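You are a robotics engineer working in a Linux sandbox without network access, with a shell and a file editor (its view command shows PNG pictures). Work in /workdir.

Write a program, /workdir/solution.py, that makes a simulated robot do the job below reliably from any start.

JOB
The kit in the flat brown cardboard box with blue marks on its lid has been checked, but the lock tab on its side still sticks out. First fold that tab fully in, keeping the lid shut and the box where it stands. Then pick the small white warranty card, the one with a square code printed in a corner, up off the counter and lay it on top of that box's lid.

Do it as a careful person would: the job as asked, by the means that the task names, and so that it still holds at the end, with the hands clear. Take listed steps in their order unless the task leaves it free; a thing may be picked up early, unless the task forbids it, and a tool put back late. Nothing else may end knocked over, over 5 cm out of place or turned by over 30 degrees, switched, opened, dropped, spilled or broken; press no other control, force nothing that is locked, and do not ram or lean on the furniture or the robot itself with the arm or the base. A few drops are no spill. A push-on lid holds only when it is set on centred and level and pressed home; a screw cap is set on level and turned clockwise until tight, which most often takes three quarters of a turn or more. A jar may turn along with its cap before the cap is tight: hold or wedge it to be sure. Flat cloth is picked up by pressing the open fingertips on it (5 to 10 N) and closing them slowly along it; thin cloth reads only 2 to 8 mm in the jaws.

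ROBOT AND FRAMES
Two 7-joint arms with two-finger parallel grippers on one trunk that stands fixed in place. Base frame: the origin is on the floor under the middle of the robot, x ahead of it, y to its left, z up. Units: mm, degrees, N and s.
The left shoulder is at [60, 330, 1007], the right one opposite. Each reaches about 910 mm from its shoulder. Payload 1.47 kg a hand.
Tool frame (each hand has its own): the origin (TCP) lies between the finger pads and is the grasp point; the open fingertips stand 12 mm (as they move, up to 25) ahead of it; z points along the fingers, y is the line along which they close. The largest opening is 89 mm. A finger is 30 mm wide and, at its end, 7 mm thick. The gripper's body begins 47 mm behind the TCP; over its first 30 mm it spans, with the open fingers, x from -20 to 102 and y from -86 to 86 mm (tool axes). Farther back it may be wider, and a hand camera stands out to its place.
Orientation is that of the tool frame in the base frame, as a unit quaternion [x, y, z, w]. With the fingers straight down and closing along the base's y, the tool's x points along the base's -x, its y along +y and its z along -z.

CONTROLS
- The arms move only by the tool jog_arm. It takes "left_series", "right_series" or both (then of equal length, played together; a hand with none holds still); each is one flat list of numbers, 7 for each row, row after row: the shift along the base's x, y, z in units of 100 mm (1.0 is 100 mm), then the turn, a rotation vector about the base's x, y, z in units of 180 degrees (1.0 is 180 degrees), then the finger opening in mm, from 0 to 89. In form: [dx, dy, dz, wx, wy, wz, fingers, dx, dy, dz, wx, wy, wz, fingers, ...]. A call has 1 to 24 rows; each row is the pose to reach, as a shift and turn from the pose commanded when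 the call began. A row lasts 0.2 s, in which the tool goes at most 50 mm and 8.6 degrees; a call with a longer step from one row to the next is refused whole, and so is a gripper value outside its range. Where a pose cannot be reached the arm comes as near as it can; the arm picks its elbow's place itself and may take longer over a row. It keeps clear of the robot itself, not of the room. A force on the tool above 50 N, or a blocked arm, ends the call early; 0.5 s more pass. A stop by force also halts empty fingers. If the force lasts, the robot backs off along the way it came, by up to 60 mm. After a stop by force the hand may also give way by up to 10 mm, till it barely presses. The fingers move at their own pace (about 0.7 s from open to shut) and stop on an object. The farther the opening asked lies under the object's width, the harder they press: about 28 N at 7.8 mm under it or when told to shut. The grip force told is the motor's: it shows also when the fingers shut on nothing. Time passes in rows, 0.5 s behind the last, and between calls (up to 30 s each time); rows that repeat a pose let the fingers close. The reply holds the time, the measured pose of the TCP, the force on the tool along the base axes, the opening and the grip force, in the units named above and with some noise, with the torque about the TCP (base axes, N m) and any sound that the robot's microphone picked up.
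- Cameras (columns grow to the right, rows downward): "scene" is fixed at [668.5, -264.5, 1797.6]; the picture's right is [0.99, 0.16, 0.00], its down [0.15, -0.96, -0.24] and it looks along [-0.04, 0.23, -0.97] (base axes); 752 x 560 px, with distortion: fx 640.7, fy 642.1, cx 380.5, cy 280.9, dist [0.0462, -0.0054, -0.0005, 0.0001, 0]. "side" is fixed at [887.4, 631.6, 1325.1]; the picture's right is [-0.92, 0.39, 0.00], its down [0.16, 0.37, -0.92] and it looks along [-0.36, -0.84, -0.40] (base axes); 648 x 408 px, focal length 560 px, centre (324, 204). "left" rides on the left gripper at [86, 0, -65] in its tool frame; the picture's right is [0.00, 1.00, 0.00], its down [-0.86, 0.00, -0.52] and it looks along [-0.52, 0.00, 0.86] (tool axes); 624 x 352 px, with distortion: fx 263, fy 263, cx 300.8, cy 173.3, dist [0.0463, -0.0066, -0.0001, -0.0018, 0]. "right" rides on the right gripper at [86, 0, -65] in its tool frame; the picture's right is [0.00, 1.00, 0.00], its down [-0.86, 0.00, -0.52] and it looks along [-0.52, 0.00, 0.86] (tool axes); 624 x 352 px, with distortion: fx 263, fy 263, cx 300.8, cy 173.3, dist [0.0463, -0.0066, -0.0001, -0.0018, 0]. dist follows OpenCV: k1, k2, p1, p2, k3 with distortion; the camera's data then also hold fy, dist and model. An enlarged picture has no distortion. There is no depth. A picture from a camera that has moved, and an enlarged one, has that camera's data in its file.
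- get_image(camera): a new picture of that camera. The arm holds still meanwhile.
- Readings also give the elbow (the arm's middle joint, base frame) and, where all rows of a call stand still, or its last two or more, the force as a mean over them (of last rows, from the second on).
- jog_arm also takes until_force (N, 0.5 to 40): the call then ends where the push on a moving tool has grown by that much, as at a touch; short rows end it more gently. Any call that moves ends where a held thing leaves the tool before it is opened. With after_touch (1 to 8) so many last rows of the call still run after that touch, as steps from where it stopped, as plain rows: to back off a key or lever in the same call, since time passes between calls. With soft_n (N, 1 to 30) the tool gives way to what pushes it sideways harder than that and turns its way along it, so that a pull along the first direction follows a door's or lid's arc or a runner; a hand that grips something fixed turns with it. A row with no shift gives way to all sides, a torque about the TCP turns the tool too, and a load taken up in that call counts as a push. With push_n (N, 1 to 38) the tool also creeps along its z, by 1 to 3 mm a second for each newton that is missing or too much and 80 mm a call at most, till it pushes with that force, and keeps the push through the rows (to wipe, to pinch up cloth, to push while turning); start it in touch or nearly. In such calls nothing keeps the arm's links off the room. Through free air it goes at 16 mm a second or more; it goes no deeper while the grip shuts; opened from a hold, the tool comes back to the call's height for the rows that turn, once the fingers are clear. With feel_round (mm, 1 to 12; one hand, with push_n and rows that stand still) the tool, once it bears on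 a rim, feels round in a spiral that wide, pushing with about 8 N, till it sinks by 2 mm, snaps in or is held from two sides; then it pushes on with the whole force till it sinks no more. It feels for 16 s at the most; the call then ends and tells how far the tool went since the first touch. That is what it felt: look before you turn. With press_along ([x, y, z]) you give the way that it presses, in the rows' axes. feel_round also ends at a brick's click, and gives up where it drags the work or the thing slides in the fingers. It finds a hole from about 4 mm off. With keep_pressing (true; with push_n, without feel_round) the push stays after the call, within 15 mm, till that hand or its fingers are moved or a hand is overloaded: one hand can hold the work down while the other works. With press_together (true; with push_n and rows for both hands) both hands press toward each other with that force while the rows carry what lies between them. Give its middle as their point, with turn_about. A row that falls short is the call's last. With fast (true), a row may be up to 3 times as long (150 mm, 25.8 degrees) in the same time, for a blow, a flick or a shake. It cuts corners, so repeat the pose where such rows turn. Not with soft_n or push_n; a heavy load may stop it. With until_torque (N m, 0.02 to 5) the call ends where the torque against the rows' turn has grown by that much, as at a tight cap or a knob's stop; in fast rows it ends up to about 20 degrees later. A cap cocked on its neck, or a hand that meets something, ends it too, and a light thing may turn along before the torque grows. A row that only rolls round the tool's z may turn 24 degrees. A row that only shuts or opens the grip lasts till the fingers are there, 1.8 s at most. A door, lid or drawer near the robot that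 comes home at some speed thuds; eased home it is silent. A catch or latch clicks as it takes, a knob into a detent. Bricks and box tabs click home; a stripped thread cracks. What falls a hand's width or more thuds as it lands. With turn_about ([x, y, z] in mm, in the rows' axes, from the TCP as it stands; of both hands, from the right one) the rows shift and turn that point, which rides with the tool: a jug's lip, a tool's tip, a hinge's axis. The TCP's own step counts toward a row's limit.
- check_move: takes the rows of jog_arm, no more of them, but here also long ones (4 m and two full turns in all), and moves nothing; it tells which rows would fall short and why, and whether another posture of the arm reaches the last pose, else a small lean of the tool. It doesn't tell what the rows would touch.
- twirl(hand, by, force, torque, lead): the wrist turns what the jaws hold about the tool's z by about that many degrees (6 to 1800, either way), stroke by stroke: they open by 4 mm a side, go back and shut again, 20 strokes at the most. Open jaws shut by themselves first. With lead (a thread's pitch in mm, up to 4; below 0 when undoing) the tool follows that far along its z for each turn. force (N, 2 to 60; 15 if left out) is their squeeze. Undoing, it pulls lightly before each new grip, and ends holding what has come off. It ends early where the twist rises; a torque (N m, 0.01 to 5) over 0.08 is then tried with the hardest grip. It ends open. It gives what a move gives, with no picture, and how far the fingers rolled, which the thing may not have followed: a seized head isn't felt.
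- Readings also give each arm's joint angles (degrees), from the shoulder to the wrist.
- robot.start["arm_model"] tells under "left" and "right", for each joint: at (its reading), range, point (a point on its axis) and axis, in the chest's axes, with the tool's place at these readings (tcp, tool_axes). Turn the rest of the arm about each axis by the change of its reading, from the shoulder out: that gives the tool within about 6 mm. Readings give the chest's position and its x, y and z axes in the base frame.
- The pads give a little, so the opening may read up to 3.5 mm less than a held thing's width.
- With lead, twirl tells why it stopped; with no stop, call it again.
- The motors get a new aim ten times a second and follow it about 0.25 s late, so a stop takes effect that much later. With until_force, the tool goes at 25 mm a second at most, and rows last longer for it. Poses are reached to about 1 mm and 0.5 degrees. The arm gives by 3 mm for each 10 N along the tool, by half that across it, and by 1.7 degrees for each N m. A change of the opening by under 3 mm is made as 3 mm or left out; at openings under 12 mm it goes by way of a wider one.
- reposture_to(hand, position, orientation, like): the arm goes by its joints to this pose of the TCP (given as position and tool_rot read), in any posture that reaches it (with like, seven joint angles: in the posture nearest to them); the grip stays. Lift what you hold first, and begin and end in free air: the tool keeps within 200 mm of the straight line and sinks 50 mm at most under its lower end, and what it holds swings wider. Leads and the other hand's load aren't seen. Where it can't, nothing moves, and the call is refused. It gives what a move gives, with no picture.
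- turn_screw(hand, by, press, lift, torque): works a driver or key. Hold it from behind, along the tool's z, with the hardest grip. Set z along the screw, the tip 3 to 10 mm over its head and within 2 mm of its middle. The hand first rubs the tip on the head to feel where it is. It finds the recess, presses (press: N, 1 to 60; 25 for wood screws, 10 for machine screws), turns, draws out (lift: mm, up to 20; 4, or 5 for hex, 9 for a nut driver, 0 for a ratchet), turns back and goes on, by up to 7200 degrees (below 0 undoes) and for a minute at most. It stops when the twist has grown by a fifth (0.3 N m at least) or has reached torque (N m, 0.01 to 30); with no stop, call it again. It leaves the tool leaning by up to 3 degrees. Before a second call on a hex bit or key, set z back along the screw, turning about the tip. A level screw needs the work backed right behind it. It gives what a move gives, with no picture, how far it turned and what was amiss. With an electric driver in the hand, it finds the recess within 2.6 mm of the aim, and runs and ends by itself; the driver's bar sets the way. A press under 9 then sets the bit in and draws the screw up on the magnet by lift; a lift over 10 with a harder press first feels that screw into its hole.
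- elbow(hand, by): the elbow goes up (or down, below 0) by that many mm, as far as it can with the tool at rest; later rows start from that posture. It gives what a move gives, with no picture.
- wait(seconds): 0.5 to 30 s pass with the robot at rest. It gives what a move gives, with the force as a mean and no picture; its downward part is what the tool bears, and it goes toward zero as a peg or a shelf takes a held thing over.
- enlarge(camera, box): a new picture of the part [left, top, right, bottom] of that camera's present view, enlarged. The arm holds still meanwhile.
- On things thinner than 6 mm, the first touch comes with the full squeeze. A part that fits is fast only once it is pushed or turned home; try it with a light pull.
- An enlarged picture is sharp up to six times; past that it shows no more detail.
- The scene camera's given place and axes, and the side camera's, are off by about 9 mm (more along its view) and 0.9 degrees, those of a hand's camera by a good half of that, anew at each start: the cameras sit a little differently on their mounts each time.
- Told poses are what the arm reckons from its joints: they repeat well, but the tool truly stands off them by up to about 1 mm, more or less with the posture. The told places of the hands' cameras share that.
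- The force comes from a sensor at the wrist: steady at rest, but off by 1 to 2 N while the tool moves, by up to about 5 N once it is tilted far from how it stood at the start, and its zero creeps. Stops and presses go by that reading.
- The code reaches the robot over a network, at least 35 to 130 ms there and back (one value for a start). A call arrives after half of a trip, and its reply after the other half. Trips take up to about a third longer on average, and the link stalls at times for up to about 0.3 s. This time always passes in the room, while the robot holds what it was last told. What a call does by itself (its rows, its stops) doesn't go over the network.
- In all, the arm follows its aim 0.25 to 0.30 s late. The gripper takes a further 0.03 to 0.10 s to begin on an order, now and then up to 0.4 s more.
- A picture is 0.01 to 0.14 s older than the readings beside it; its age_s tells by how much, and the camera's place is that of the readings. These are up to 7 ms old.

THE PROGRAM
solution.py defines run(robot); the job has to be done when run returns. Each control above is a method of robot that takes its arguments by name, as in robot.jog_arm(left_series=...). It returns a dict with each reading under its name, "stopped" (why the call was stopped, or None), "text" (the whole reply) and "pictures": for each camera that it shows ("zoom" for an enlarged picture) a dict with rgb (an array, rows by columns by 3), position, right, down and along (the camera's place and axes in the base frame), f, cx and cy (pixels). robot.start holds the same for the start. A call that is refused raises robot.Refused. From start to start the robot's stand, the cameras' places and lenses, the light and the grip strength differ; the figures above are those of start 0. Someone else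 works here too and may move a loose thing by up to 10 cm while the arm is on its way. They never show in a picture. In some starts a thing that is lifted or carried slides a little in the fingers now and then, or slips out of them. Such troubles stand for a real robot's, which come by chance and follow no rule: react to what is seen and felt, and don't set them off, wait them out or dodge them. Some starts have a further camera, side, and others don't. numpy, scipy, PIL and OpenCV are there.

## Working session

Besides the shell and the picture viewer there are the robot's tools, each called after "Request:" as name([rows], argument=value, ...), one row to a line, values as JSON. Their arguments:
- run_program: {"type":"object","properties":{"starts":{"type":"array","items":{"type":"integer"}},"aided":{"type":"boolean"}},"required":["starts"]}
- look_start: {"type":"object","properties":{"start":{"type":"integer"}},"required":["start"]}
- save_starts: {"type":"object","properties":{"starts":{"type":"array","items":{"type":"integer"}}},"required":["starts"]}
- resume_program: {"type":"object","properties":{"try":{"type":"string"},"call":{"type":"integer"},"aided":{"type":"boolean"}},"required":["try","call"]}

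Start 0 reads:
time_s: 0.0
left_position: [365.4, 138.2, 1098.9]
left_tool_rot: [0.0, 1.0, -0.001, 0.0]
left_force: [0.0, 0.0, 0.0]
left_wrist_torque: [0.0, 0.0, 0.0]
left_width: 88.8
left_grip_force: 0.0
left_joint angles: [41.7, -22.7, -7.5, 117.4, -2.8, 85.1, -145.0]
left_elbow: [16.0, 377.9, 1297.0]
right_position: [353.8, -168.4, 1159.8]
right_tool_rot: [0.0, 1.0, -0.001, -0.001]
right_force: [0.0, 0.0, 0.0]
right_wrist_torque: [0.0, 0.0, 0.0]
right_width: 88.8
right_grip_force: 0.0
right_joint angles: [64.1, -27.7, -24.1, 108.3, -11.1, 97.3, -138.8]
right_elbow: [37.8, -424.0, 1289.1]
chest position: [0.0, 0.1, 1007.0]
chest axes: [[1.0, 0.0, 0.0], [0.0, 1.0, 0.0], [0.0, 0.0, 1.0]]
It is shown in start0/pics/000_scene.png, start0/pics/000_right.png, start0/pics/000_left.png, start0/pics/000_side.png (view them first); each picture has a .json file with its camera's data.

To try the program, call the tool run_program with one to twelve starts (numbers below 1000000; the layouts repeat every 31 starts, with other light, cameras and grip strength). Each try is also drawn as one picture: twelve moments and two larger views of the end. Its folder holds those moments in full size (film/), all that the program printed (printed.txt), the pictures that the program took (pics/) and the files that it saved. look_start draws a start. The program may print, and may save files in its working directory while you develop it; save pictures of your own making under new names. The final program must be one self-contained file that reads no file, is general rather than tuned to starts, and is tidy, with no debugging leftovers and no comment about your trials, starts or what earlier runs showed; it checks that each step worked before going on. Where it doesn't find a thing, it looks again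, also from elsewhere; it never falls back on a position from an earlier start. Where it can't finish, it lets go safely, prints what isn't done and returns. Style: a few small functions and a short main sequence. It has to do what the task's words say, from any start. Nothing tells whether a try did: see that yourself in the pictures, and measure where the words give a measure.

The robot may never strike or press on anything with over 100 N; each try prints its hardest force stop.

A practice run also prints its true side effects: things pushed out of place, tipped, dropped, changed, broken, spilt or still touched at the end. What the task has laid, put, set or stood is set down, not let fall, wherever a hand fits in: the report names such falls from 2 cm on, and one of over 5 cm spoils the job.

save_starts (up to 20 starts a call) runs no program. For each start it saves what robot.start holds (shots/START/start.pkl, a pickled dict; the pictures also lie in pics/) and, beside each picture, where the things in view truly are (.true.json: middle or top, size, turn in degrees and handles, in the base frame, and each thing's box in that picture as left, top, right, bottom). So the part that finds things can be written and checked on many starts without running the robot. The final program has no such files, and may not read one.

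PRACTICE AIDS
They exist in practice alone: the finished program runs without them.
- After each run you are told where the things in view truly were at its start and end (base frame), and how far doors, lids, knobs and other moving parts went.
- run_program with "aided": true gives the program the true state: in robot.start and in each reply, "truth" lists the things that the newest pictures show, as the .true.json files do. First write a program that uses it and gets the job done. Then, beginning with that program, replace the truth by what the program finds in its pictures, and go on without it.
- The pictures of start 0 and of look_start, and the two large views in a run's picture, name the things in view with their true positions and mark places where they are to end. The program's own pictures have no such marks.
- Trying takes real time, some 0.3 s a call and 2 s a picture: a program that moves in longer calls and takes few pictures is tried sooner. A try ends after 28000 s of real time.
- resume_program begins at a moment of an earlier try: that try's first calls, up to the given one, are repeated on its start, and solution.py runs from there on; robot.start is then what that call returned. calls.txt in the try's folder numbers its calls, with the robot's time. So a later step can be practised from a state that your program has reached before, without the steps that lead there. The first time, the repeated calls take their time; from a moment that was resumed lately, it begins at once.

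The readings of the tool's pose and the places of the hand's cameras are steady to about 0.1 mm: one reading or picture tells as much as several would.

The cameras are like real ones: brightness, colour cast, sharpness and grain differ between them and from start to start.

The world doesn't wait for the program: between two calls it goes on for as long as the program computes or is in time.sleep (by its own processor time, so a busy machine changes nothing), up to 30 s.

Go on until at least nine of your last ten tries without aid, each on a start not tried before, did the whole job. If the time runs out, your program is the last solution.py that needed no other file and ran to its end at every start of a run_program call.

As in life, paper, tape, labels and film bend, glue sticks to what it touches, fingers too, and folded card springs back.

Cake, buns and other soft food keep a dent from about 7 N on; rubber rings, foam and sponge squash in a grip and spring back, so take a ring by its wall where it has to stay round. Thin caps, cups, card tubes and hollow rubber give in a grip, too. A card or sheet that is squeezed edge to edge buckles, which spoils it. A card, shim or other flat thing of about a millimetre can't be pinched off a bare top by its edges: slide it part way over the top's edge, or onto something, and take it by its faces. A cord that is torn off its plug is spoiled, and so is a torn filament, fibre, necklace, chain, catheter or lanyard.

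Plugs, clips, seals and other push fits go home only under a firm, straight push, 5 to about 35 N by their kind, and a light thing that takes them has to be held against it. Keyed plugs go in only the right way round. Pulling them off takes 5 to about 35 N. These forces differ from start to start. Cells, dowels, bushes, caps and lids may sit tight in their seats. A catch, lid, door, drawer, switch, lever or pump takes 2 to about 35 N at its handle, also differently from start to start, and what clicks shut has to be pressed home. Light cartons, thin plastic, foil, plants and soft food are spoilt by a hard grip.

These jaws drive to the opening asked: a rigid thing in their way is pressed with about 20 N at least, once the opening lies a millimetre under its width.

```bash
cd /workdir; ls -laR . | head -50; cat start0/pics/*.json
```

```text
.:
total 16
drwxr-xr-x  4 agent agent 4096 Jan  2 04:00 .
drwxr-xr-x 22 root  root  4096 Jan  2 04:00 ..
drwxr-xr-x  2 agent agent 4096 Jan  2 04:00 pics
drwxr-xr-x  3 agent agent 4096 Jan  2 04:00 start0

./pics:
total 8
drwxr-xr-x 2 agent agent 4096 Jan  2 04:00 .
drwxr-xr-x 4 agent agent 4096 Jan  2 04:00 ..

./start0:
total 12
drwxr-xr-x 3 agent agent 4096 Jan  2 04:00 .
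drwxr-xr-x 4 agent agent 4096 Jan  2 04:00 ..
drwxr-xr-x 2 agent agent 4096 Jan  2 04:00 pics

./start0/pics:
total 1532
drwxr-xr-x 2 agent agent   4096 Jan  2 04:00 .
drwxr-xr-x 3 agent agent   4096 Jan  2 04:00 ..
-rw-r--r-- 1 agent agent    273 Jan  1  1970 000_left.json
-rw-r--r-- 1 agent agent 301870 Jan  1  1970 000_left.png
-rw-r--r-- 1 agent agent    276 Jan  1  1970 000_right.json
-rw-r--r-- 1 agent agent 284090 Jan  1  1970 000_right.png
-rw-r--r-- 1 agent agent    272 Jan  1  1970 000_scene.json
-rw-r--r-- 1 agent agent 524814 Jan  1  1970 000_scene.png
-rw-r--r-- 1 agent agent    196 Jan  1  1970 000_side.json
-rw-r--r-- 1 agent agent 422490 Jan  1  1970 000_side.png
{"position": [278.6, 138.3, 1162.8], "right": [-0.0012, 1.0, -0.0017], "down": [0.856, 0.0019, 0.5169], "along": [0.5169, -0.0009, -0.856], "f": 263.0, "cx": 300.8, "cy": 173.3, "fy": 263.0, "dist": [0.0463, -0.0066, -0.0001, -0.0018, 0], "model": "radial", "age_s": 0.048}{"position": [268.3, -167.4, 1224.1], "right": [-0.0002, 1.0, -0.0022], "down": [0.8568, 0.0013, 0.5157], "along": [0.5157, -0.0017, -0.8568], "f": 263.0, "cx": 300.8, "cy": 173.3, "fy": 263.0, "dist": [0.0463, -0.0066, -0.0001, -0.0018, 0], "model": "radial", "age_s": 0.043}{"position": [668.5, -264.5, 1797.6], "right": [0.9877, 0.1566, 0.0], "down": [0.1522, -0.96, -0.2351], "along": [-0.0368, 0.2322, -0.972], "f": 640.7, "cx": 380.5, "cy": 280.9, "fy": 642.1, "dist": [0.0462, -0.0054, -0.0005, 0.0001, 0], "model": "radial", "age_s": 0.077}{"position": [887.4, 631.6, 1325.1], "right": [-0.9198, 0.3925, 0.0], "down": [0.1572, 0.3684, -0.9163], "along": [-0.3596, -0.8428, -0.4006], "f": 560.5, "cx": 324.0, "cy": 204.0, "age_s": 0.104}
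```

View /workdir/start0/pics/000_scene.png

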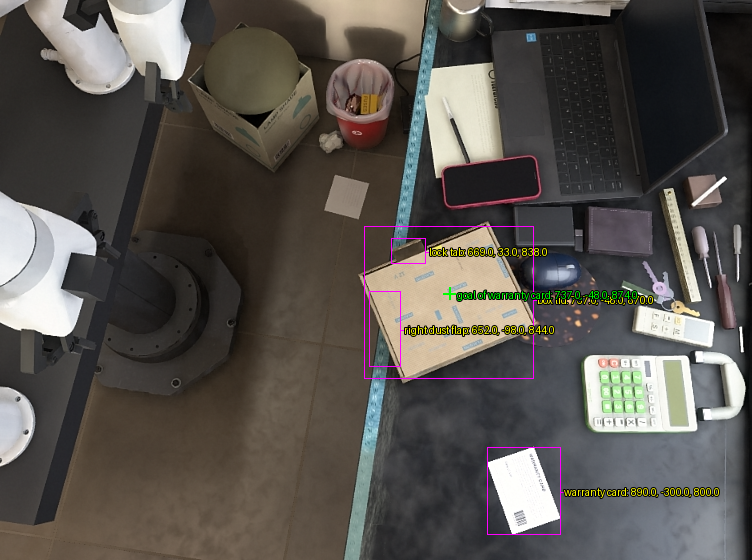

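View /workdir/start0/pics/000_right.png

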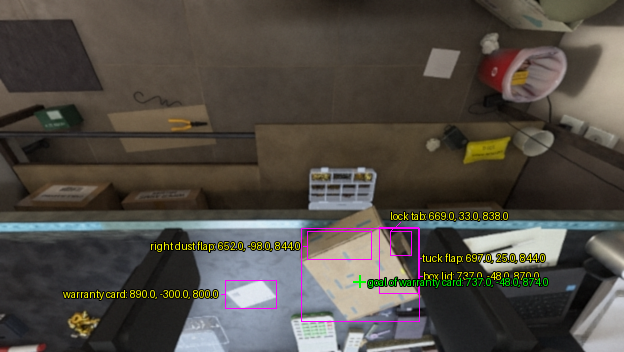

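View /workdir/start0/pics/000_left.png

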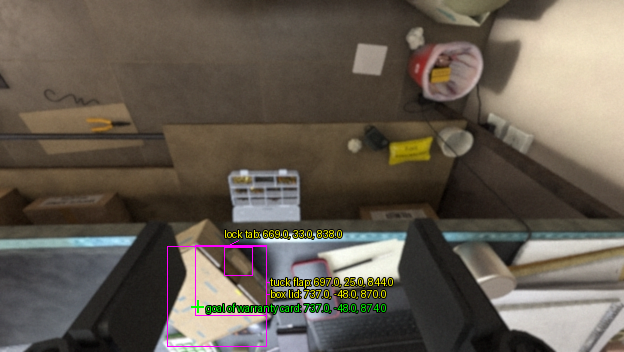

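View /workdir/start0/pics/000_side.png

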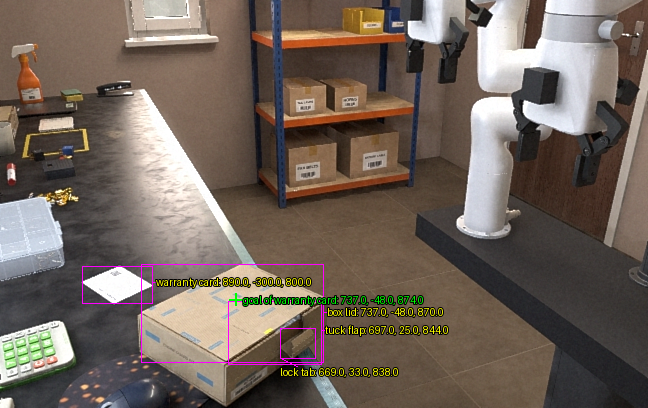

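Request:
save_starts(starts=[0,1,2,3,4,5,6,7,8,9,10,11,12,13,14,15,16,17,18,19])

```text
shots/0: start.pkl, pics/000_scene.true.json, pics/000_right.true.json, pics/000_left.true.json, pics/000_side.true.json
shots/1: start.pkl, pics/000_scene.true.json, pics/000_right.true.json, pics/000_left.true.json, pics/000_side.true.json
shots/2: start.pkl, pics/000_scene.true.json, pics/000_right.true.json, pics/000_left.true.json, pics/000_side.true.json
shots/3: start.pkl, pics/000_scene.true.json, pics/000_right.true.json, pics/000_left.true.json, pics/000_side.true.json
shots/4: start.pkl, pics/000_scene.true.json, pics/000_right.true.json, pics/000_left.true.json, pics/000_side.true.json
shots/5: start.pkl, pics/000_scene.true.json, pics/000_right.true.json, pics/000_left.true.json, pics/000_side.true.json
shots/6: start.pkl, pics/000_scene.true.json, pics/000_right.true.json, pics/000_left.true.json, pics/000_side.true.json
shots/7: start.pkl, pics/000_scene.true.json, pics/000_right.true.json, pics/000_left.true.json, pics/000_side.true.json
shots/8: start.pkl, pics/000_scene.true.json, pics/000_right.true.json, pics/000_left.true.json, pics/000_side.true.json
shots/9: start.pkl, pics/000_scene.true.json, pics/000_right.true.json, pics/000_left.true.json, pics/000_side.true.json
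shots/10: start.pkl, pics/000_scene.true.json, pics/000_right.true.json, pics/000_left.true.json, pics/000_side.true.json
shots/11: start.pkl, pics/000_scene.true.json, pics/000_right.true.json, pics/000_left.true.json, pics/000_side.true.json
shots/12: start.pkl, pics/000_scene.true.json, pics/000_right.true.json, pics/000_left.true.json, pics/000_side.true.json
shots/13: start.pkl, pics/000_scene.true.json, pics/000_right.true.json, pics/000_left.true.json, pics/000_side.true.json
shots/14: start.pkl, pics/000_scene.true.json, pics/000_right.true.json, pics/000_left.true.json, pics/000_side.true.json
shots/15: start.pkl, pics/000_scene.true.json, pics/000_right.true.json, pics/000_left.true.json, pics/000_side.true.json
shots/16: start.pkl, pics/000_scene.true.json, pics/000_right.true.json, pics/000_left.true.json, pics/000_side.true.json
shots/17: start.pkl, pics/000_scene.true.json, pics/000_right.true.json, pics/000_left.true.json, pics/000_side.true.json
shots/18: start.pkl, pics/000_scene.true.json, pics/000_right.true.json, pics/000_left.true.json, pics/000_side.true.json
shots/19: start.pkl, pics/000_scene.true.json, pics/000_right.true.json, pics/000_left.true.json, pics/000_side.true.json
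```

```bash
cd /workdir; ls shots shots/0 shots/0/pics; cat shots/0/pics/000_scene.true.json; echo; cat shots/0/pics/000_side.true.json; python3 -c "
import pickle
d=pickle.load(open('shots/0/start.pkl','rb'))
for k,v in d.items():
    if k!='pictures': print(k, v)
for k,v in d['pictures'].items(): print(k, {a:(b if a!='rgb' else b.shape) for a,b in v.items()})
"; nproc; free -g; python3 -c "import cv2, scipy, numpy; print(cv2.__version__, scipy.__version__, numpy.__version__)"; pip list 2>/dev/null
```

```text
shots:
0
1
10
11
12
13
14
15
16
17
18
19
2
3
4
5
6
7
8
9

shots/0:
pics
start.pkl

shots/0/pics:
000_left.json
000_left.png
000_left.true.json
000_right.json
000_right.png
000_right.true.json
000_scene.json
000_scene.png
000_scene.true.json
000_side.json
000_side.png
000_side.true.json
{"time_s": 0.0, "things": [{"name": "lock tab", "centre": [669.0, 33.0, 838.0], "handles": [[666.0, 39.0, 831.0]], "moves": "turns", "axis": [-0.86, -0.51, -0.07], "pivot": [677.0, 18.0, 837.0], "now": 90.0, "shut_open": [0.0, 150.0], "box": [391, 238, 425, 263]}, {"name": "warranty card", "centre": [890.0, -300.0, 800.0], "corners": [[947.0, -330.0, 800.0], [900.0, -236.0, 800.0], [833.0, -270.0, 800.0], [880.0, -364.0, 800.0]], "top_z": 800.0, "own_corners": [[833.0, -270.0, 800.0], [880.0, -364.0, 800.0], [947.0, -330.0, 800.0], [900.0, -236.0, 800.0]], "lies_open": 1.0, "box": [487, 447, 560, 534]}, {"name": "box lid", "centre": [737.0, -48.0, 870.0], "handles": [[643.0, -7.0, 864.0]], "moves": "turns", "axis": [0.86, 0.51, 0.07], "pivot": [778.0, -118.0, 872.0], "now": -0.0, "shut_open": [0.0, 125.0], "box": [364, 226, 533, 378]}, {"name": "tuck flap", "centre": [697.0, 25.0, 844.0], "moves": "turns", "axis": [0.86, 0.51, 0.07], "pivot": [696.0, 23.0, 867.0], "now": 0.5, "shut_open":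 [-17.0, 90.0]}, {"name": "right dust flap", "centre": [652.0, -98.0, 844.0], "moves": "turns", "axis": [-0.51, 0.86, -0.03], "pivot": [650.0, -96.0, 862.0], "now": 0.6, "shut_open": [-11.0, 85.0], "box": [369, 291, 400, 366]}]}
{"time_s": 0.0, "things": [{"name": "lock tab", "centre": [669.0, 33.0, 838.0], "handles": [[666.0, 39.0, 831.0]], "moves": "turns", "axis": [-0.86, -0.51, -0.07], "pivot": [677.0, 18.0, 837.0], "now": 90.0, "shut_open": [0.0, 150.0], "box": [280, 328, 315, 358]}, {"name": "warranty card", "centre": [890.0, -300.0, 800.0], "corners": [[947.0, -330.0, 800.0], [900.0, -236.0, 800.0], [833.0, -270.0, 800.0], [880.0, -364.0, 800.0]], "top_z": 800.0, "own_corners": [[833.0, -270.0, 800.0], [880.0, -364.0, 800.0], [947.0, -330.0, 800.0], [900.0, -236.0, 800.0]], "lies_open": 1.0, "box": [82, 266, 152, 303]}, {"name": "box lid", "centre": [737.0, -48.0, 870.0], "handles": [[643.0, -7.0, 864.0]], "moves": "turns", "axis": [0.86, 0.51, 0.07], "pivot": [778.0, -118.0, 872.0], "now": -0.0, "shut_open": [0.0, 125.0], "box": [141, 264, 323, 362]}, {"name": "tuck flap", "centre": [697.0, 25.0, 844.0], "moves": "turns", "axis": [0.86, 0.51, 0.07], "pivot": [696.0, 23.0, 867.0], "now": 0.5, "shut_open": [-17.0, 90.0], "box": [228, 301, 321, 364]}, {"name": "right dust flap", "centre": [652.0, -98.0, 844.0], "moves": "turns", "axis": [-0.51, 0.86, -0.03], "pivot": [650.0, -96.0, 862.0], "now": 0.6, "shut_open": [-11.0, 85.0]}]}stopped None
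text time_s: 0.0
left_position: [365.4, 138.2, 1098.9]
left_tool_rot: [0.0, 1.0, -0.001, 0.0]
left_force: [0.0, 0.0, 0.0]
left_wrist_torque: [0.0, 0.0, 0.0]
left_width: 88.8
left_grip_force: 0.0
left_joint angles: [41.7, -22.7, -7.5, 117.4, -2.8, 85.1, -145.0]
left_elbow: [16.0, 377.9, 1297.0]
right_position: [353.8, -168.4, 1159.8]
right_tool_rot: [0.0, 1.0, -0.001, -0.001]
right_force: [0.0, 0.0, 0.0]
right_wrist_torque: [0.0, 0.0, 0.0]
right_width: 88.8
right_grip_force: 0.0
right_joint angles: [64.1, -27.7, -24.1, 108.3, -11.1, 97.3, -138.8]
right_elbow: [37.8, -424.0, 1289.1]
chest position: [0.0, 0.1, 1007.0]
chest axes: [[1.0, 0.0, 0.0], [0.0, 1.0, 0.0], [0.0, 0.0, 1.0]]
time_s 0.0
left_position [365.4, 138.2, 1098.9]
left_tool_rot [0.0, 1.0, -0.001, 0.0]
left_force [0.0, 0.0, 0.0]
left_wrist_torque [0.0, 0.0, 0.0]
left_width 88.8
left_grip_force 0.0
left_joint angles [41.7, -22.7, -7.5, 117.4, -2.8, 85.1, -145.0]
left_elbow [16.0, 377.9, 1297.0]
right_position [353.8, -168.4, 1159.8]
right_tool_rot [0.0, 1.0, -0.001, -0.001]
right_force [0.0, 0.0, 0.0]
right_wrist_torque [0.0, 0.0, 0.0]
right_width 88.8
right_grip_force 0.0
right_joint angles [64.1, -27.7, -24.1, 108.3, -11.1, 97.3, -138.8]
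right_elbow [37.8, -424.0, 1289.1]
chest position [0.0, 0.1, 1007.0]
chest axes [[1.0, 0.0, 0.0], [0.0, 1.0, 0.0], [0.0, 0.0, 1.0]]
arm_model {'left': {'at': [41.65, -22.71, -7.49, 117.4, -2.85, 85.09, -144.99], 'range': [[-175.0, 175.0], [-116.0, 118.0], [-175.0, 175.0], [-3.0, 181.0], [-175.0, 175.0], [-95.0, 178.0], [-175.0, 175.0]], 'point': [[60.0, 330.0, 0.0], [60.0, 330.0, 0.0], [-24.5, 405.2, 270.3], [15.9, 378.4, 290.4], [303.1, 182.2, 338.5], [303.1, 182.2, 338.5], [365.4, 138.5, 241.6]], 'axis': [[0.0, 0.0, -1.0], [0.6646, 0.7472, 0.0], [0.2885, -0.2566, -0.9225], [0.5691, 0.8207, -0.0503], [-0.8164, 0.5713, 0.0846], [0.5733, 0.8194, -0.0008], [-0.0003, 0.0013, 1.0]], 'slides': [False, False, False, False, False, False, False], 'tcp': [365.5, 138.3, 91.8], 'tool_axes': [[-1.0, -0.0006, -0.0003], [-0.0006, 1.0, -0.0013], [0.0003, -0.0013, -1.0]]}, 'right': {'at': [64.09, -27.73, -24.06, 108.34, -11.07, 97.28, -138.85], 'range': [[-175.0, 175.0], [-116.0, 118.0], [-175.0, 175.0], [-3.0, 181.0], [-175.0, 175.0], [-95.0, 178.0], [-175.0, 175.0]], 'point': [[60.0, -330.0, 0.0], [60.0, -330.0, 0.0], [0.4, -452.6, 259.3], [38.2, -423.8, 281.6], [296.8, -217.7, 399.9], [296.8, -217.7, 399.9], [353.9, -167.9, 302.7]], 'axis': [[0.0, 0.0, 1.0], [-0.8995, 0.437, 0.0], [-0.2034, -0.4186, 0.8851], [-0.6636, 0.7236, 0.1897], [0.7473, 0.6526, 0.1248], [-0.6577, 0.7533, -0.0008], [-0.0009, -0.0018, -1.0]], 'slides': [False, False, False, False, False, False, False], 'tcp': [353.8, -168.2, 152.9], 'tool_axes': [[-1.0, 0.0005, 0.0009], [0.0005, 1.0, -0.0018], [-0.0009, -0.0018, -1.0]]}}
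scene {'position': array([ 668.5, -264.5, 1797.6]), 'right': array([0.9877, 0.1566, 0.    ]), 'down': array([ 0.1522, -0.96  , -0.2351]), 'along': array([-0.0368,  0.2322, -0.972 ]), 'f': 640.7, 'cx': 380.5, 'cy': 280.9, 'fy': 642.1, 'dist': array([ 0.0462, -0.0054, -0.0005,  0.0001,  0.    ]), 'model': 'radial', 'age_s': 0.077, 'rgb': (560, 752, 3)}
right {'position': array([ 268.3, -167.4, 1224.1]), 'right': array([-2.0e-04,  1.0e+00, -2.2e-03]), 'down': array([0.8568, 0.0013, 0.5157]), 'along': array([ 0.5157, -0.0017, -0.8568]), 'f': 263.0, 'cx': 300.8, 'cy': 173.3, 'fy': 263.0, 'dist': array([ 0.0463, -0.0066, -0.0001, -0.0018,  0.    ]), 'model': 'radial', 'age_s': 0.043, 'rgb': (352, 624, 3)}
left {'position': array([ 278.6,  138.3, 1162.8]), 'right': array([-0.0012,  1.    , -0.0017]), 'down': array([0.856 , 0.0019, 0.5169]), 'along': array([ 0.5169, -0.0009, -0.856 ]), 'f': 263.0, 'cx': 300.8, 'cy': 173.3, 'fy': 263.0, 'dist': array([ 0.0463, -0.0066, -0.0001, -0.0018,  0.    ]), 'model': 'radial', 'age_s': 0.048, 'rgb': (352, 624, 3)}
side {'position': array([ 887.4,  631.6, 1325.1]), 'right': array([-0.9198,  0.3925,  0.    ]), 'down': array([ 0.1572,  0.3684, -0.9163]), 'along': array([-0.3596, -0.8428, -0.4006]), 'f': 560.5, 'cx': 324.0, 'cy': 204.0, 'age_s': 0.104, 'rgb': (408, 648, 3)}
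2
               total        used        free      shared  buff/cache   available
Mem:               3           0           3           0           0           3
Swap:              0           0           0
4.12.0 1.16.1 2.3.5
```

```bash
cd /workdir; mkdir -p dev view; cat > dev/mont.py <<'E'
import sys, cv2, numpy as np
def mont(files, cols, out, scale=1.0, labels=None):
    ims=[cv2.imread(f) if isinstance(f,str) else f for f in files]
    ims=[i if i is not None else np.zeros((10,10,3),np.uint8) for i in ims]
    ims=[cv2.resize(i,None,fx=scale,fy=scale,interpolation=cv2.INTER_AREA if scale<1 else cv2.INTER_CUBIC) if scale!=1 else i.copy() for i in ims]
    h=max(i.shape[0] for i in ims); w=max(i.shape[1] for i in ims)
    rows=(len(ims)+cols-1)//cols
    M=np.zeros((rows*h,cols*w,3),np.uint8)
    for k,i in enumerate(ims):
        if labels: cv2.putText(i,str(labels[k]),(5,20),0,0.7,(0,255,255),2)
        M[k//cols*h:k//cols*h+i.shape[0],k%cols*w:k%cols*w+i.shape[1]]=i
    cv2.imwrite(out,M)
E
python3 - <<'E'
import sys; sys.path.insert(0,'dev')
from mont import *
import json,os
for b in range(5):
    r=list(range(b*4,b*4+4))
    mont([f'shots/{s}/pics/000_scene.png' for s in r],2,f'view/m{b}.png',1,r)
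for s in range(20):
    t={}
    for c in ['scene','left','right','side']:
        f=f'shots/{s}/pics/000_{c}.true.json'
        if os.path.exists(f):
            for x in json.load(open(f))['things']: t[x['name']]=x
    print(s, json.load(open(f'shots/{s}/pics/000_scene.json'))['position'], list(t))
    for n in ['lock tab','box lid']:
        if n in t: print('    ',n,{k:v for k,v in t[n].items() if k in('centre','handles','axis','pivot','now')})
    if 'warranty card' in t: print('     card',t['warranty card']['centre'],t['warranty card']['own_corners'])
E
```

```text
0 [668.5, -264.5, 1797.6] ['lock tab', 'warranty card', 'box lid', 'tuck flap', 'right dust flap']
     lock tab {'centre': [669.0, 33.0, 838.0], 'handles': [[666.0, 39.0, 831.0]], 'axis': [-0.86, -0.51, -0.07], 'pivot': [677.0, 18.0, 837.0], 'now': 90.0}
     box lid {'centre': [737.0, -48.0, 870.0], 'handles': [[643.0, -7.0, 864.0]], 'axis': [0.86, 0.51, 0.07], 'pivot': [778.0, -118.0, 872.0], 'now': -0.0}
     card [890.0, -300.0, 800.0] [[833.0, -270.0, 800.0], [880.0, -364.0, 800.0], [947.0, -330.0, 800.0], [900.0, -236.0, 800.0]]
1 [616.7, 296.2, 1982.7] ['lock tab', 'warranty card', 'box lid', 'right dust flap', 'steel mug', 'clip jaw', 'order form', 'invoice pad', 'binder clip', 'tuck flap', 'cardboard box', 'manila envelope', 'folder cover', 'order folder', 'price list']
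     lock tab {'centre': [619.0, 33.0, 838.0], 'handles': [[616.0, 39.0, 831.0]], 'axis': [-0.86, -0.51, -0.07], 'pivot': [627.0, 18.0, 837.0], 'now': 90.0}
     box lid {'centre': [687.0, -48.0, 870.0], 'handles': [[593.0, -7.0, 864.0]], 'axis': [0.86, 0.51, 0.07], 'pivot': [728.0, -118.0, 872.0], 'now': -0.0}
     card [840.0, -300.0, 800.0] [[783.0, -270.0, 800.0], [830.0, -364.0, 800.0], [897.0, -330.0, 800.0], [850.0, -236.0, 800.0]]
2 [823.9, -137.8, 1799.3] ['lock tab', 'warranty card', 'box lid', 'right dust flap', 'bag of steel fittings']
     lock tab {'centre': [719.0, 33.0, 838.0], 'handles': [[716.0, 39.0, 831.0]], 'axis': [-0.86, -0.51, -0.07], 'pivot': [727.0, 18.0, 837.0], 'now': 90.0}
     box lid {'centre': [787.0, -48.0, 870.0], 'handles': [[693.0, -7.0, 864.0]], 'axis': [0.86, 0.51, 0.07], 'pivot': [828.0, -118.0, 872.0], 'now': -0.0}
     card [940.0, -300.0, 800.0] [[883.0, -270.0, 800.0], [930.0, -364.0, 800.0], [997.0, -330.0, 800.0], [950.0, -236.0, 800.0]]
3 [633.4, 33.9, 1813.9] ['lock tab', 'warranty card', 'box lid', 'tuck flap', 'right dust flap']
     lock tab {'centre': [669.0, 33.0, 838.0], 'handles': [[666.0, 39.0, 831.0]], 'axis': [-0.86, -0.51, -0.07], 'pivot': [677.0, 18.0, 837.0], 'now': 90.0}
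     box lid {'centre': [737.0, -48.0, 870.0], 'handles': [[643.0, -7.0, 864.0]], 'axis': [0.86, 0.51, 0.07], 'pivot': [778.0, -118.0, 872.0], 'now': -0.0}
     card [890.0, -300.0, 800.0] [[833.0, -270.0, 800.0], [880.0, -364.0, 800.0], [947.0, -330.0, 800.0], [900.0, -236.0, 800.0]]
4 [890.8, -138.0, 1745.1] ['lock tab', 'warranty card', 'box lid', 'tuck flap', 'right dust flap', 'bag of steel fittings', 'ballpoint pen', 'pen cap', 'cardboard box', 'mobile phone']
     lock tab {'centre': [619.0, 33.0, 838.0], 'handles': [[616.0, 39.0, 831.0]], 'axis': [-0.86, -0.51, -0.07], 'pivot': [627.0, 18.0, 837.0], 'now': 90.0}
     box lid {'centre': [687.0, -48.0, 870.0], 'handles': [[593.0, -7.0, 864.0]], 'axis': [0.86, 0.51, 0.07], 'pivot': [728.0, -118.0, 872.0], 'now': -0.0}
     card [840.0, -300.0, 800.0] [[783.0, -270.0, 800.0], [830.0, -364.0, 800.0], [897.0, -330.0, 800.0], [850.0, -236.0, 800.0]]
5 [812.0, -62.4, 1812.6] ['lock tab', 'warranty card', 'box lid', 'right dust flap']
     lock tab {'centre': [719.0, 33.0, 838.0], 'handles': [[716.0, 39.0, 831.0]], 'axis': [-0.86, -0.51, -0.07], 'pivot': [727.0, 18.0, 837.0], 'now': 90.0}
     box lid {'centre': [787.0, -48.0, 870.0], 'handles': [[693.0, -7.0, 864.0]], 'axis': [0.86, 0.51, 0.07], 'pivot': [828.0, -118.0, 872.0], 'now': -0.0}
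     card [940.0, -300.0, 800.0] [[883.0, -270.0, 800.0], [930.0, -364.0, 800.0], [997.0, -330.0, 800.0], [950.0, -236.0, 800.0]]
6 [1043.4, 38.8, 2086.9] ['lock tab', 'warranty card', 'box lid', 'right dust flap']
     lock tab {'centre': [669.0, 33.0, 838.0], 'handles': [[666.0, 39.0, 831.0]], 'axis': [-0.86, -0.51, -0.07], 'pivot': [677.0, 18.0, 837.0], 'now': 90.0}
     box lid {'centre': [737.0, -48.0, 870.0], 'handles': [[643.0, -7.0, 864.0]], 'axis': [0.86, 0.51, 0.07], 'pivot': [778.0, -118.0, 872.0], 'now': -0.0}
     card [890.0, -300.0, 800.0] [[833.0, -270.0, 800.0], [880.0, -364.0, 800.0], [947.0, -330.0, 800.0], [900.0, -236.0, 800.0]]
7 [724.8, -372.3, 1737.7] ['lock tab', 'warranty card', 'box lid', 'tuck flap', 'right dust flap', 'cardboard box', 'ballpoint pen']
     lock tab {'centre': [619.0, 33.0, 838.0], 'handles': [[616.0, 39.0, 831.0]], 'axis': [-0.86, -0.51, -0.07], 'pivot': [627.0, 18.0, 837.0], 'now': 90.0}
     box lid {'centre': [687.0, -48.0, 870.0], 'handles': [[593.0, -7.0, 864.0]], 'axis': [0.86, 0.51, 0.07], 'pivot': [728.0, -118.0, 872.0], 'now': -0.0}
     card [840.0, -300.0, 800.0] [[783.0, -270.0, 800.0], [830.0, -364.0, 800.0], [897.0, -330.0, 800.0], [850.0, -236.0, 800.0]]
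8 [966.9, -94.3, 1767.4] ['lock tab', 'warranty card', 'box lid', 'tuck flap', 'pen cap', 'ballpoint pen', 'bag of steel fittings']
     lock tab {'centre': [719.0, 33.0, 838.0], 'handles': [[716.0, 39.0, 831.0]], 'axis': [-0.86, -0.51, -0.07], 'pivot': [727.0, 18.0, 837.0], 'now': 90.0}
     box lid {'centre': [787.0, -48.0, 870.0], 'handles': [[693.0, -7.0, 864.0]], 'axis': [0.86, 0.51, 0.07], 'pivot': [828.0, -118.0, 872.0], 'now': -0.0}
     card [940.0, -300.0, 800.0] [[883.0, -270.0, 800.0], [930.0, -364.0, 800.0], [997.0, -330.0, 800.0], [950.0, -236.0, 800.0]]
9 [906.8, -113.3, 1765.1] ['lock tab', 'warranty card', 'box lid', 'tuck flap', 'right dust flap']
     lock tab {'centre': [669.0, 33.0, 838.0], 'handles': [[666.0, 39.0, 831.0]], 'axis': [-0.86, -0.51, -0.07], 'pivot': [677.0, 18.0, 837.0], 'now': 90.0}
     box lid {'centre': [737.0, -48.0, 870.0], 'handles': [[643.0, -7.0, 864.0]], 'axis': [0.86, 0.51, 0.07], 'pivot': [778.0, -118.0, 872.0], 'now': -0.0}
     card [890.0, -300.0, 800.0] [[833.0, -270.0, 800.0], [880.0, -364.0, 800.0], [947.0, -330.0, 800.0], [900.0, -236.0, 800.0]]
10 [881.6, 49.6, 1741.6] ['lock tab', 'warranty card', 'box lid', 'right dust flap', 'tuck flap', 'bag of steel fittings']
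     lock tab {'centre': [619.0, 33.0, 838.0], 'handles': [[616.0, 39.0, 831.0]], 'axis': [-0.86, -0.51, -0.07], 'pivot': [627.0, 18.0, 837.0], 'now': 90.0}
     box lid {'centre': [687.0, -48.0, 870.0], 'handles': [[593.0, -7.0, 864.0]], 'axis': [0.86, 0.51, 0.07], 'pivot': [728.0, -118.0, 872.0], 'now': -0.0}
     card [840.0, -300.0, 800.0] [[783.0, -270.0, 800.0], [830.0, -364.0, 800.0], [897.0, -330.0, 800.0], [850.0, -236.0, 800.0]]
11 [823.6, -310.3, 1781.8] ['lock tab', 'warranty card', 'box lid', 'right dust flap']
     lock tab {'centre': [719.0, 33.0, 838.0], 'handles': [[716.0, 39.0, 831.0]], 'axis': [-0.86, -0.51, -0.07], 'pivot': [727.0, 18.0, 837.0], 'now': 90.0}
     box lid {'centre': [787.0, -48.0, 870.0], 'handles': [[693.0, -7.0, 864.0]], 'axis': [0.86, 0.51, 0.07], 'pivot': [828.0, -118.0, 872.0], 'now': -0.0}
     card [940.0, -300.0, 800.0] [[883.0, -270.0, 800.0], [930.0, -364.0, 800.0], [997.0, -330.0, 800.0], [950.0, -236.0, 800.0]]
12 [853.1, -95.1, 1785.3] ['lock tab', 'warranty card', 'box lid', 'right dust flap']
     lock tab {'centre': [669.0, 33.0, 838.0], 'handles': [[666.0, 39.0, 831.0]], 'axis': [-0.86, -0.51, -0.07], 'pivot': [677.0, 18.0, 837.0], 'now': 90.0}
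     box lid {'centre': [737.0, -48.0, 870.0], 'handles': [[643.0, -7.0, 864.0]], 'axis': [0.86, 0.51, 0.07], 'pivot': [778.0, -118.0, 872.0], 'now': -0.0}
     card [890.0, -300.0, 800.0] [[833.0, -270.0, 800.0], [880.0, -364.0, 800.0], [947.0, -330.0, 800.0], [900.0, -236.0, 800.0]]
13 [787.0, -489.4, 2054.6] ['lock tab', 'warranty card', 'box lid', 'right dust flap', 'tuck flap', 'cardboard box']
     lock tab {'centre': [619.0, 33.0, 838.0], 'handles': [[616.0, 39.0, 831.0]], 'axis': [-0.86, -0.51, -0.07], 'pivot': [627.0, 18.0, 837.0], 'now': 90.0}
     box lid {'centre': [687.0, -48.0, 870.0], 'handles': [[593.0, -7.0, 864.0]], 'axis': [0.86, 0.51, 0.07], 'pivot': [728.0, -118.0, 872.0], 'now': -0.0}
     card [840.0, -300.0, 800.0] [[783.0, -270.0, 800.0], [830.0, -364.0, 800.0], [897.0, -330.0, 800.0], [850.0, -236.0, 800.0]]
14 [801.9, 36.5, 1815.0] ['lock tab', 'warranty card', 'box lid', 'right dust flap']
     lock tab {'centre': [719.0, 33.0, 838.0], 'handles': [[716.0, 39.0, 831.0]], 'axis': [-0.86, -0.51, -0.07], 'pivot': [727.0, 18.0, 837.0], 'now': 90.0}
     box lid {'centre': [787.0, -48.0, 870.0], 'handles': [[693.0, -7.0, 864.0]], 'axis': [0.86, 0.51, 0.07], 'pivot': [828.0, -118.0, 872.0], 'now': -0.0}
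     card [940.0, -300.0, 800.0] [[883.0, -270.0, 800.0], [930.0, -364.0, 800.0], [997.0, -330.0, 800.0], [950.0, -236.0, 800.0]]
15 [682.7, -150.6, 1804.7] ['lock tab', 'warranty card', 'box lid', 'right dust flap', 'tuck flap']
     lock tab {'centre': [669.0, 33.0, 838.0], 'handles': [[666.0, 39.0, 831.0]], 'axis': [-0.86, -0.51, -0.07], 'pivot': [677.0, 18.0, 837.0], 'now': 90.0}
     box lid {'centre': [737.0, -48.0, 870.0], 'handles': [[643.0, -7.0, 864.0]], 'axis': [0.86, 0.51, 0.07], 'pivot': [778.0, -118.0, 872.0], 'now': -0.0}
     card [890.0, -300.0, 800.0] [[833.0, -270.0, 800.0], [880.0, -364.0, 800.0], [947.0, -330.0, 800.0], [900.0, -236.0, 800.0]]
16 [777.2, -313.9, 1747.5] ['lock tab', 'warranty card', 'box lid', 'right dust flap', 'tuck flap']
     lock tab {'centre': [619.0, 33.0, 838.0], 'handles': [[616.0, 39.0, 831.0]], 'axis': [-0.86, -0.51, -0.07], 'pivot': [627.0, 18.0, 837.0], 'now': 90.0}
     box lid {'centre': [687.0, -48.0, 870.0], 'handles': [[593.0, -7.0, 864.0]], 'axis': [0.86, 0.51, 0.07], 'pivot': [728.0, -118.0, 872.0], 'now': -0.0}
     card [840.0, -300.0, 800.0] [[783.0, -270.0, 800.0], [830.0, -364.0, 800.0], [897.0, -330.0, 800.0], [850.0, -236.0, 800.0]]
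17 [827.9, -213.1, 1802.8] ['lock tab', 'warranty card', 'box lid']
     lock tab {'centre': [719.0, 33.0, 838.0], 'handles': [[716.0, 39.0, 831.0]], 'axis': [-0.86, -0.51, -0.07], 'pivot': [727.0, 18.0, 837.0], 'now': 90.0}
     box lid {'centre': [787.0, -48.0, 870.0], 'handles': [[693.0, -7.0, 864.0]], 'axis': [0.86, 0.51, 0.07], 'pivot': [828.0, -118.0, 872.0], 'now': -0.0}
     card [940.0, -300.0, 800.0] [[883.0, -270.0, 800.0], [930.0, -364.0, 800.0], [997.0, -330.0, 800.0], [950.0, -236.0, 800.0]]
18 [850.1, -276.2, 1758.3] ['lock tab', 'warranty card', 'box lid', 'right dust flap', 'tuck flap']
     lock tab {'centre': [669.0, 33.0, 838.0], 'handles': [[666.0, 39.0, 831.0]], 'axis': [-0.86, -0.51, -0.07], 'pivot': [677.0, 18.0, 837.0], 'now': 90.0}
     box lid {'centre': [737.0, -48.0, 870.0], 'handles': [[643.0, -7.0, 864.0]], 'axis': [0.86, 0.51, 0.07], 'pivot': [778.0, -118.0, 872.0], 'now': -0.0}
     card [890.0, -300.0, 800.0] [[833.0, -270.0, 800.0], [880.0, -364.0, 800.0], [947.0, -330.0, 800.0], [900.0, -236.0, 800.0]]
19 [884.7, -68.0, 1745.2] ['lock tab', 'warranty card', 'box lid', 'right dust flap', 'tuck flap']
     lock tab {'centre': [619.0, 33.0, 838.0], 'handles': [[616.0, 39.0, 831.0]], 'axis': [-0.86, -0.51, -0.07], 'pivot': [627.0, 18.0, 837.0], 'now': 90.0}
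     box lid {'centre': [687.0, -48.0, 870.0], 'handles': [[593.0, -7.0, 864.0]], 'axis': [0.86, 0.51, 0.07], 'pivot': [728.0, -118.0, 872.0], 'now': -0.0}
     card [840.0, -300.0, 800.0] [[783.0, -270.0, 800.0], [830.0, -364.0, 800.0], [897.0, -330.0, 800.0], [850.0, -236.0, 800.0]]
```

View /workdir/view/m0.png

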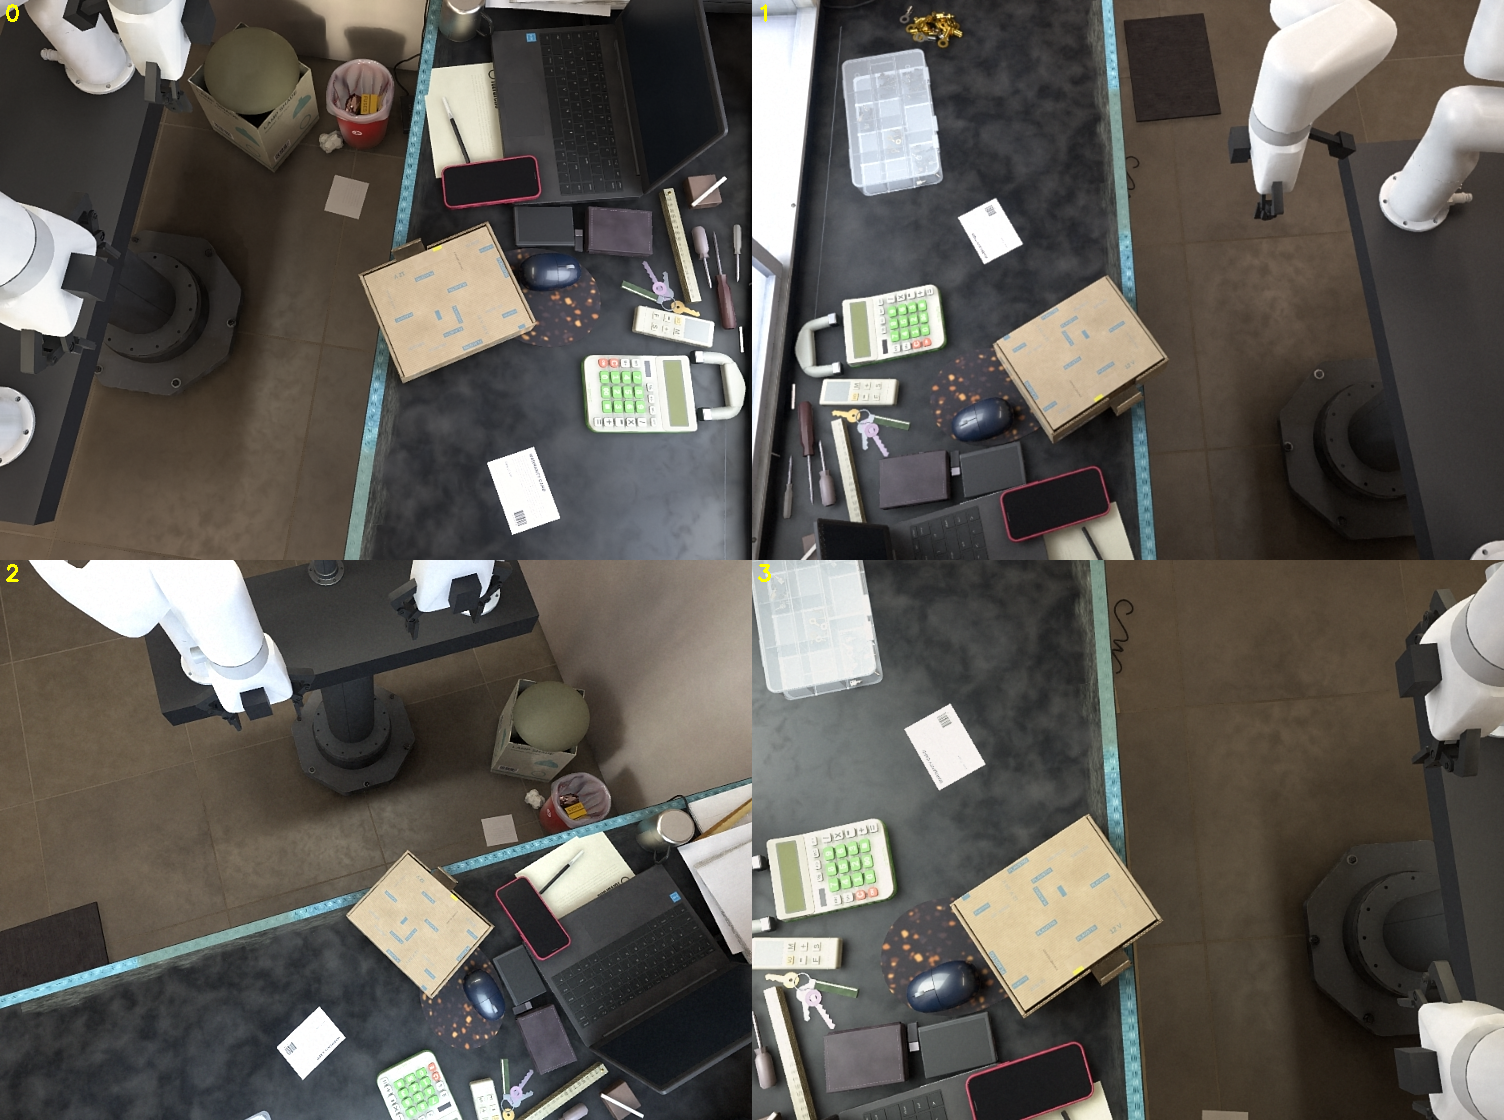

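View /workdir/view/m1.png

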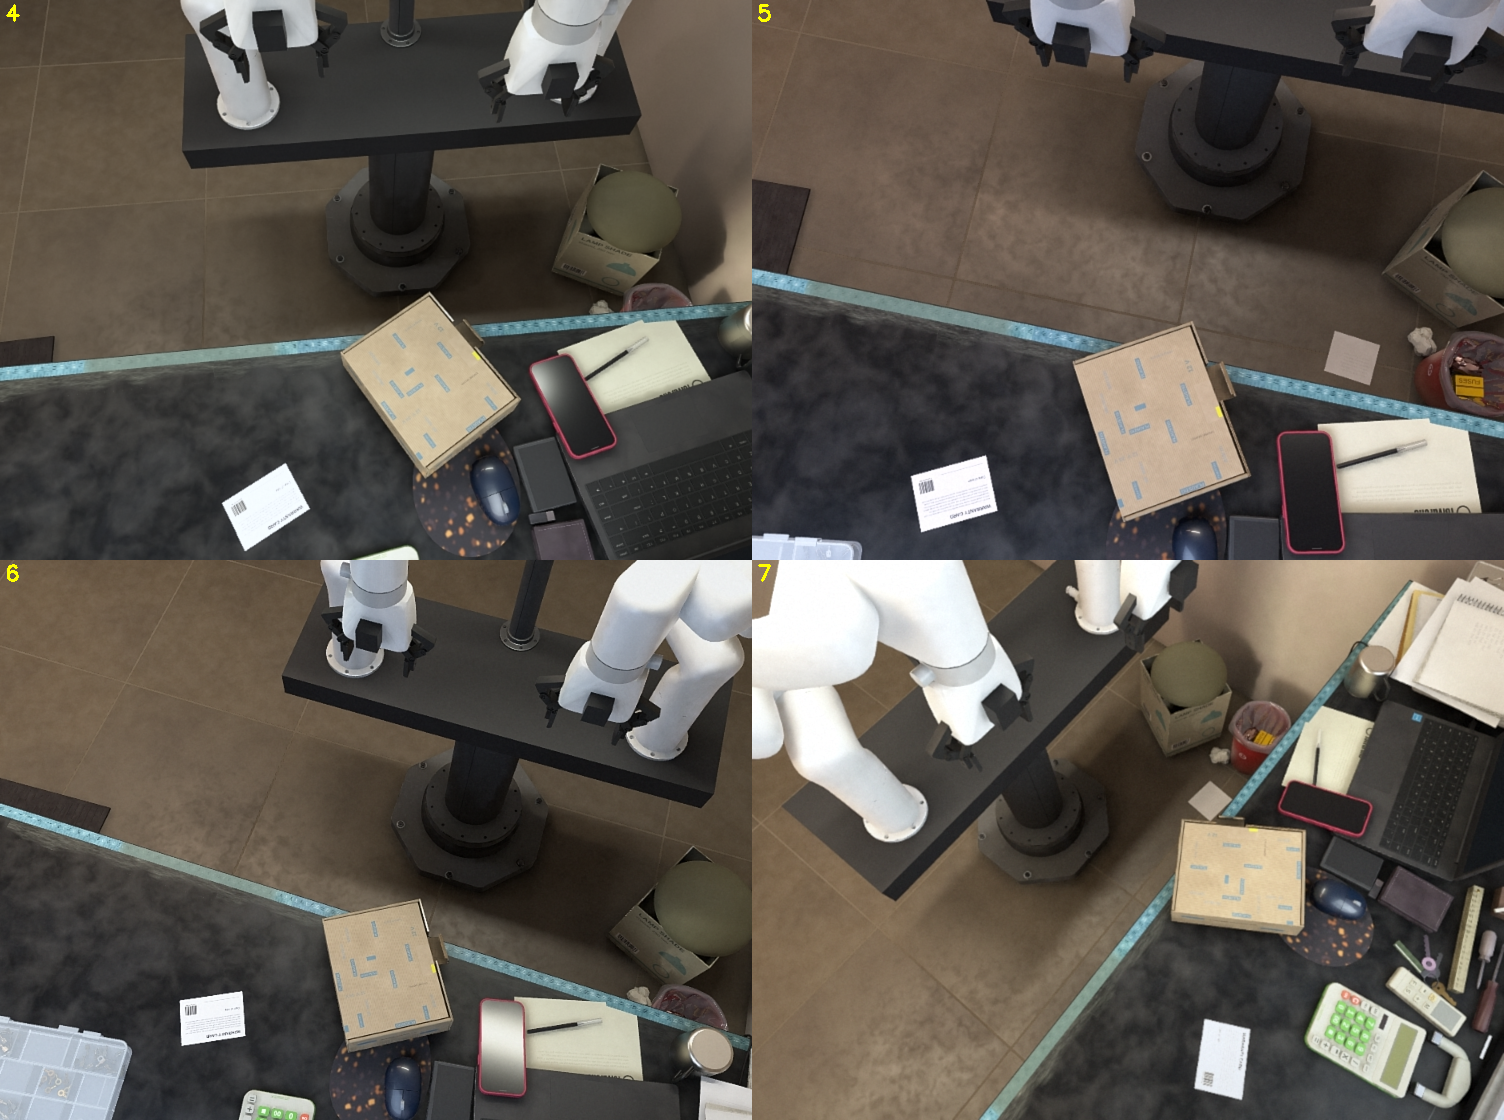

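Request:
save_starts(starts=[20,21,22,23,24,25,26,27,28,29,30,31,32,62,100,1234,99999])

```text
shots/20: start.pkl, pics/000_scene.true.json, pics/000_right.true.json, pics/000_left.true.json, pics/000_side.true.json
shots/21: start.pkl, pics/000_scene.true.json, pics/000_right.true.json, pics/000_left.true.json, pics/000_side.true.json
shots/22: start.pkl, pics/000_scene.true.json, pics/000_right.true.json, pics/000_left.true.json, pics/000_side.true.json
shots/23: start.pkl, pics/000_scene.true.json, pics/000_right.true.json, pics/000_left.true.json, pics/000_side.true.json
shots/24: start.pkl, pics/000_scene.true.json, pics/000_right.true.json, pics/000_left.true.json, pics/000_side.true.json
shots/25: start.pkl, pics/000_scene.true.json, pics/000_right.true.json, pics/000_left.true.json, pics/000_side.true.json
shots/26: start.pkl, pics/000_scene.true.json, pics/000_right.true.json, pics/000_left.true.json, pics/000_side.true.json
shots/27: start.pkl, pics/000_scene.true.json, pics/000_right.true.json, pics/000_left.true.json, pics/000_side.true.json
shots/28: start.pkl, pics/000_scene.true.json, pics/000_right.true.json, pics/000_left.true.json, pics/000_side.true.json
shots/29: start.pkl, pics/000_scene.true.json, pics/000_right.true.json, pics/000_left.true.json, pics/000_side.true.json
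shots/30: start.pkl, pics/000_scene.true.json, pics/000_right.true.json, pics/000_left.true.json, pics/000_side.true.json
shots/31: start.pkl, pics/000_scene.true.json, pics/000_right.true.json, pics/000_left.true.json, pics/000_side.true.json
shots/32: start.pkl, pics/000_scene.true.json, pics/000_right.true.json, pics/000_left.true.json, pics/000_side.true.json
shots/62: start.pkl, pics/000_scene.true.json, pics/000_right.true.json, pics/000_left.true.json, pics/000_side.true.json
shots/100: start.pkl, pics/000_scene.true.json, pics/000_right.true.json, pics/000_left.true.json, pics/000_side.true.json
shots/1234: start.pkl, pics/000_scene.true.json, pics/000_right.true.json, pics/000_left.true.json, pics/000_side.true.json
shots/99999: start.pkl, pics/000_scene.true.json, pics/000_right.true.json, pics/000_left.true.json, pics/000_side.true.json
```

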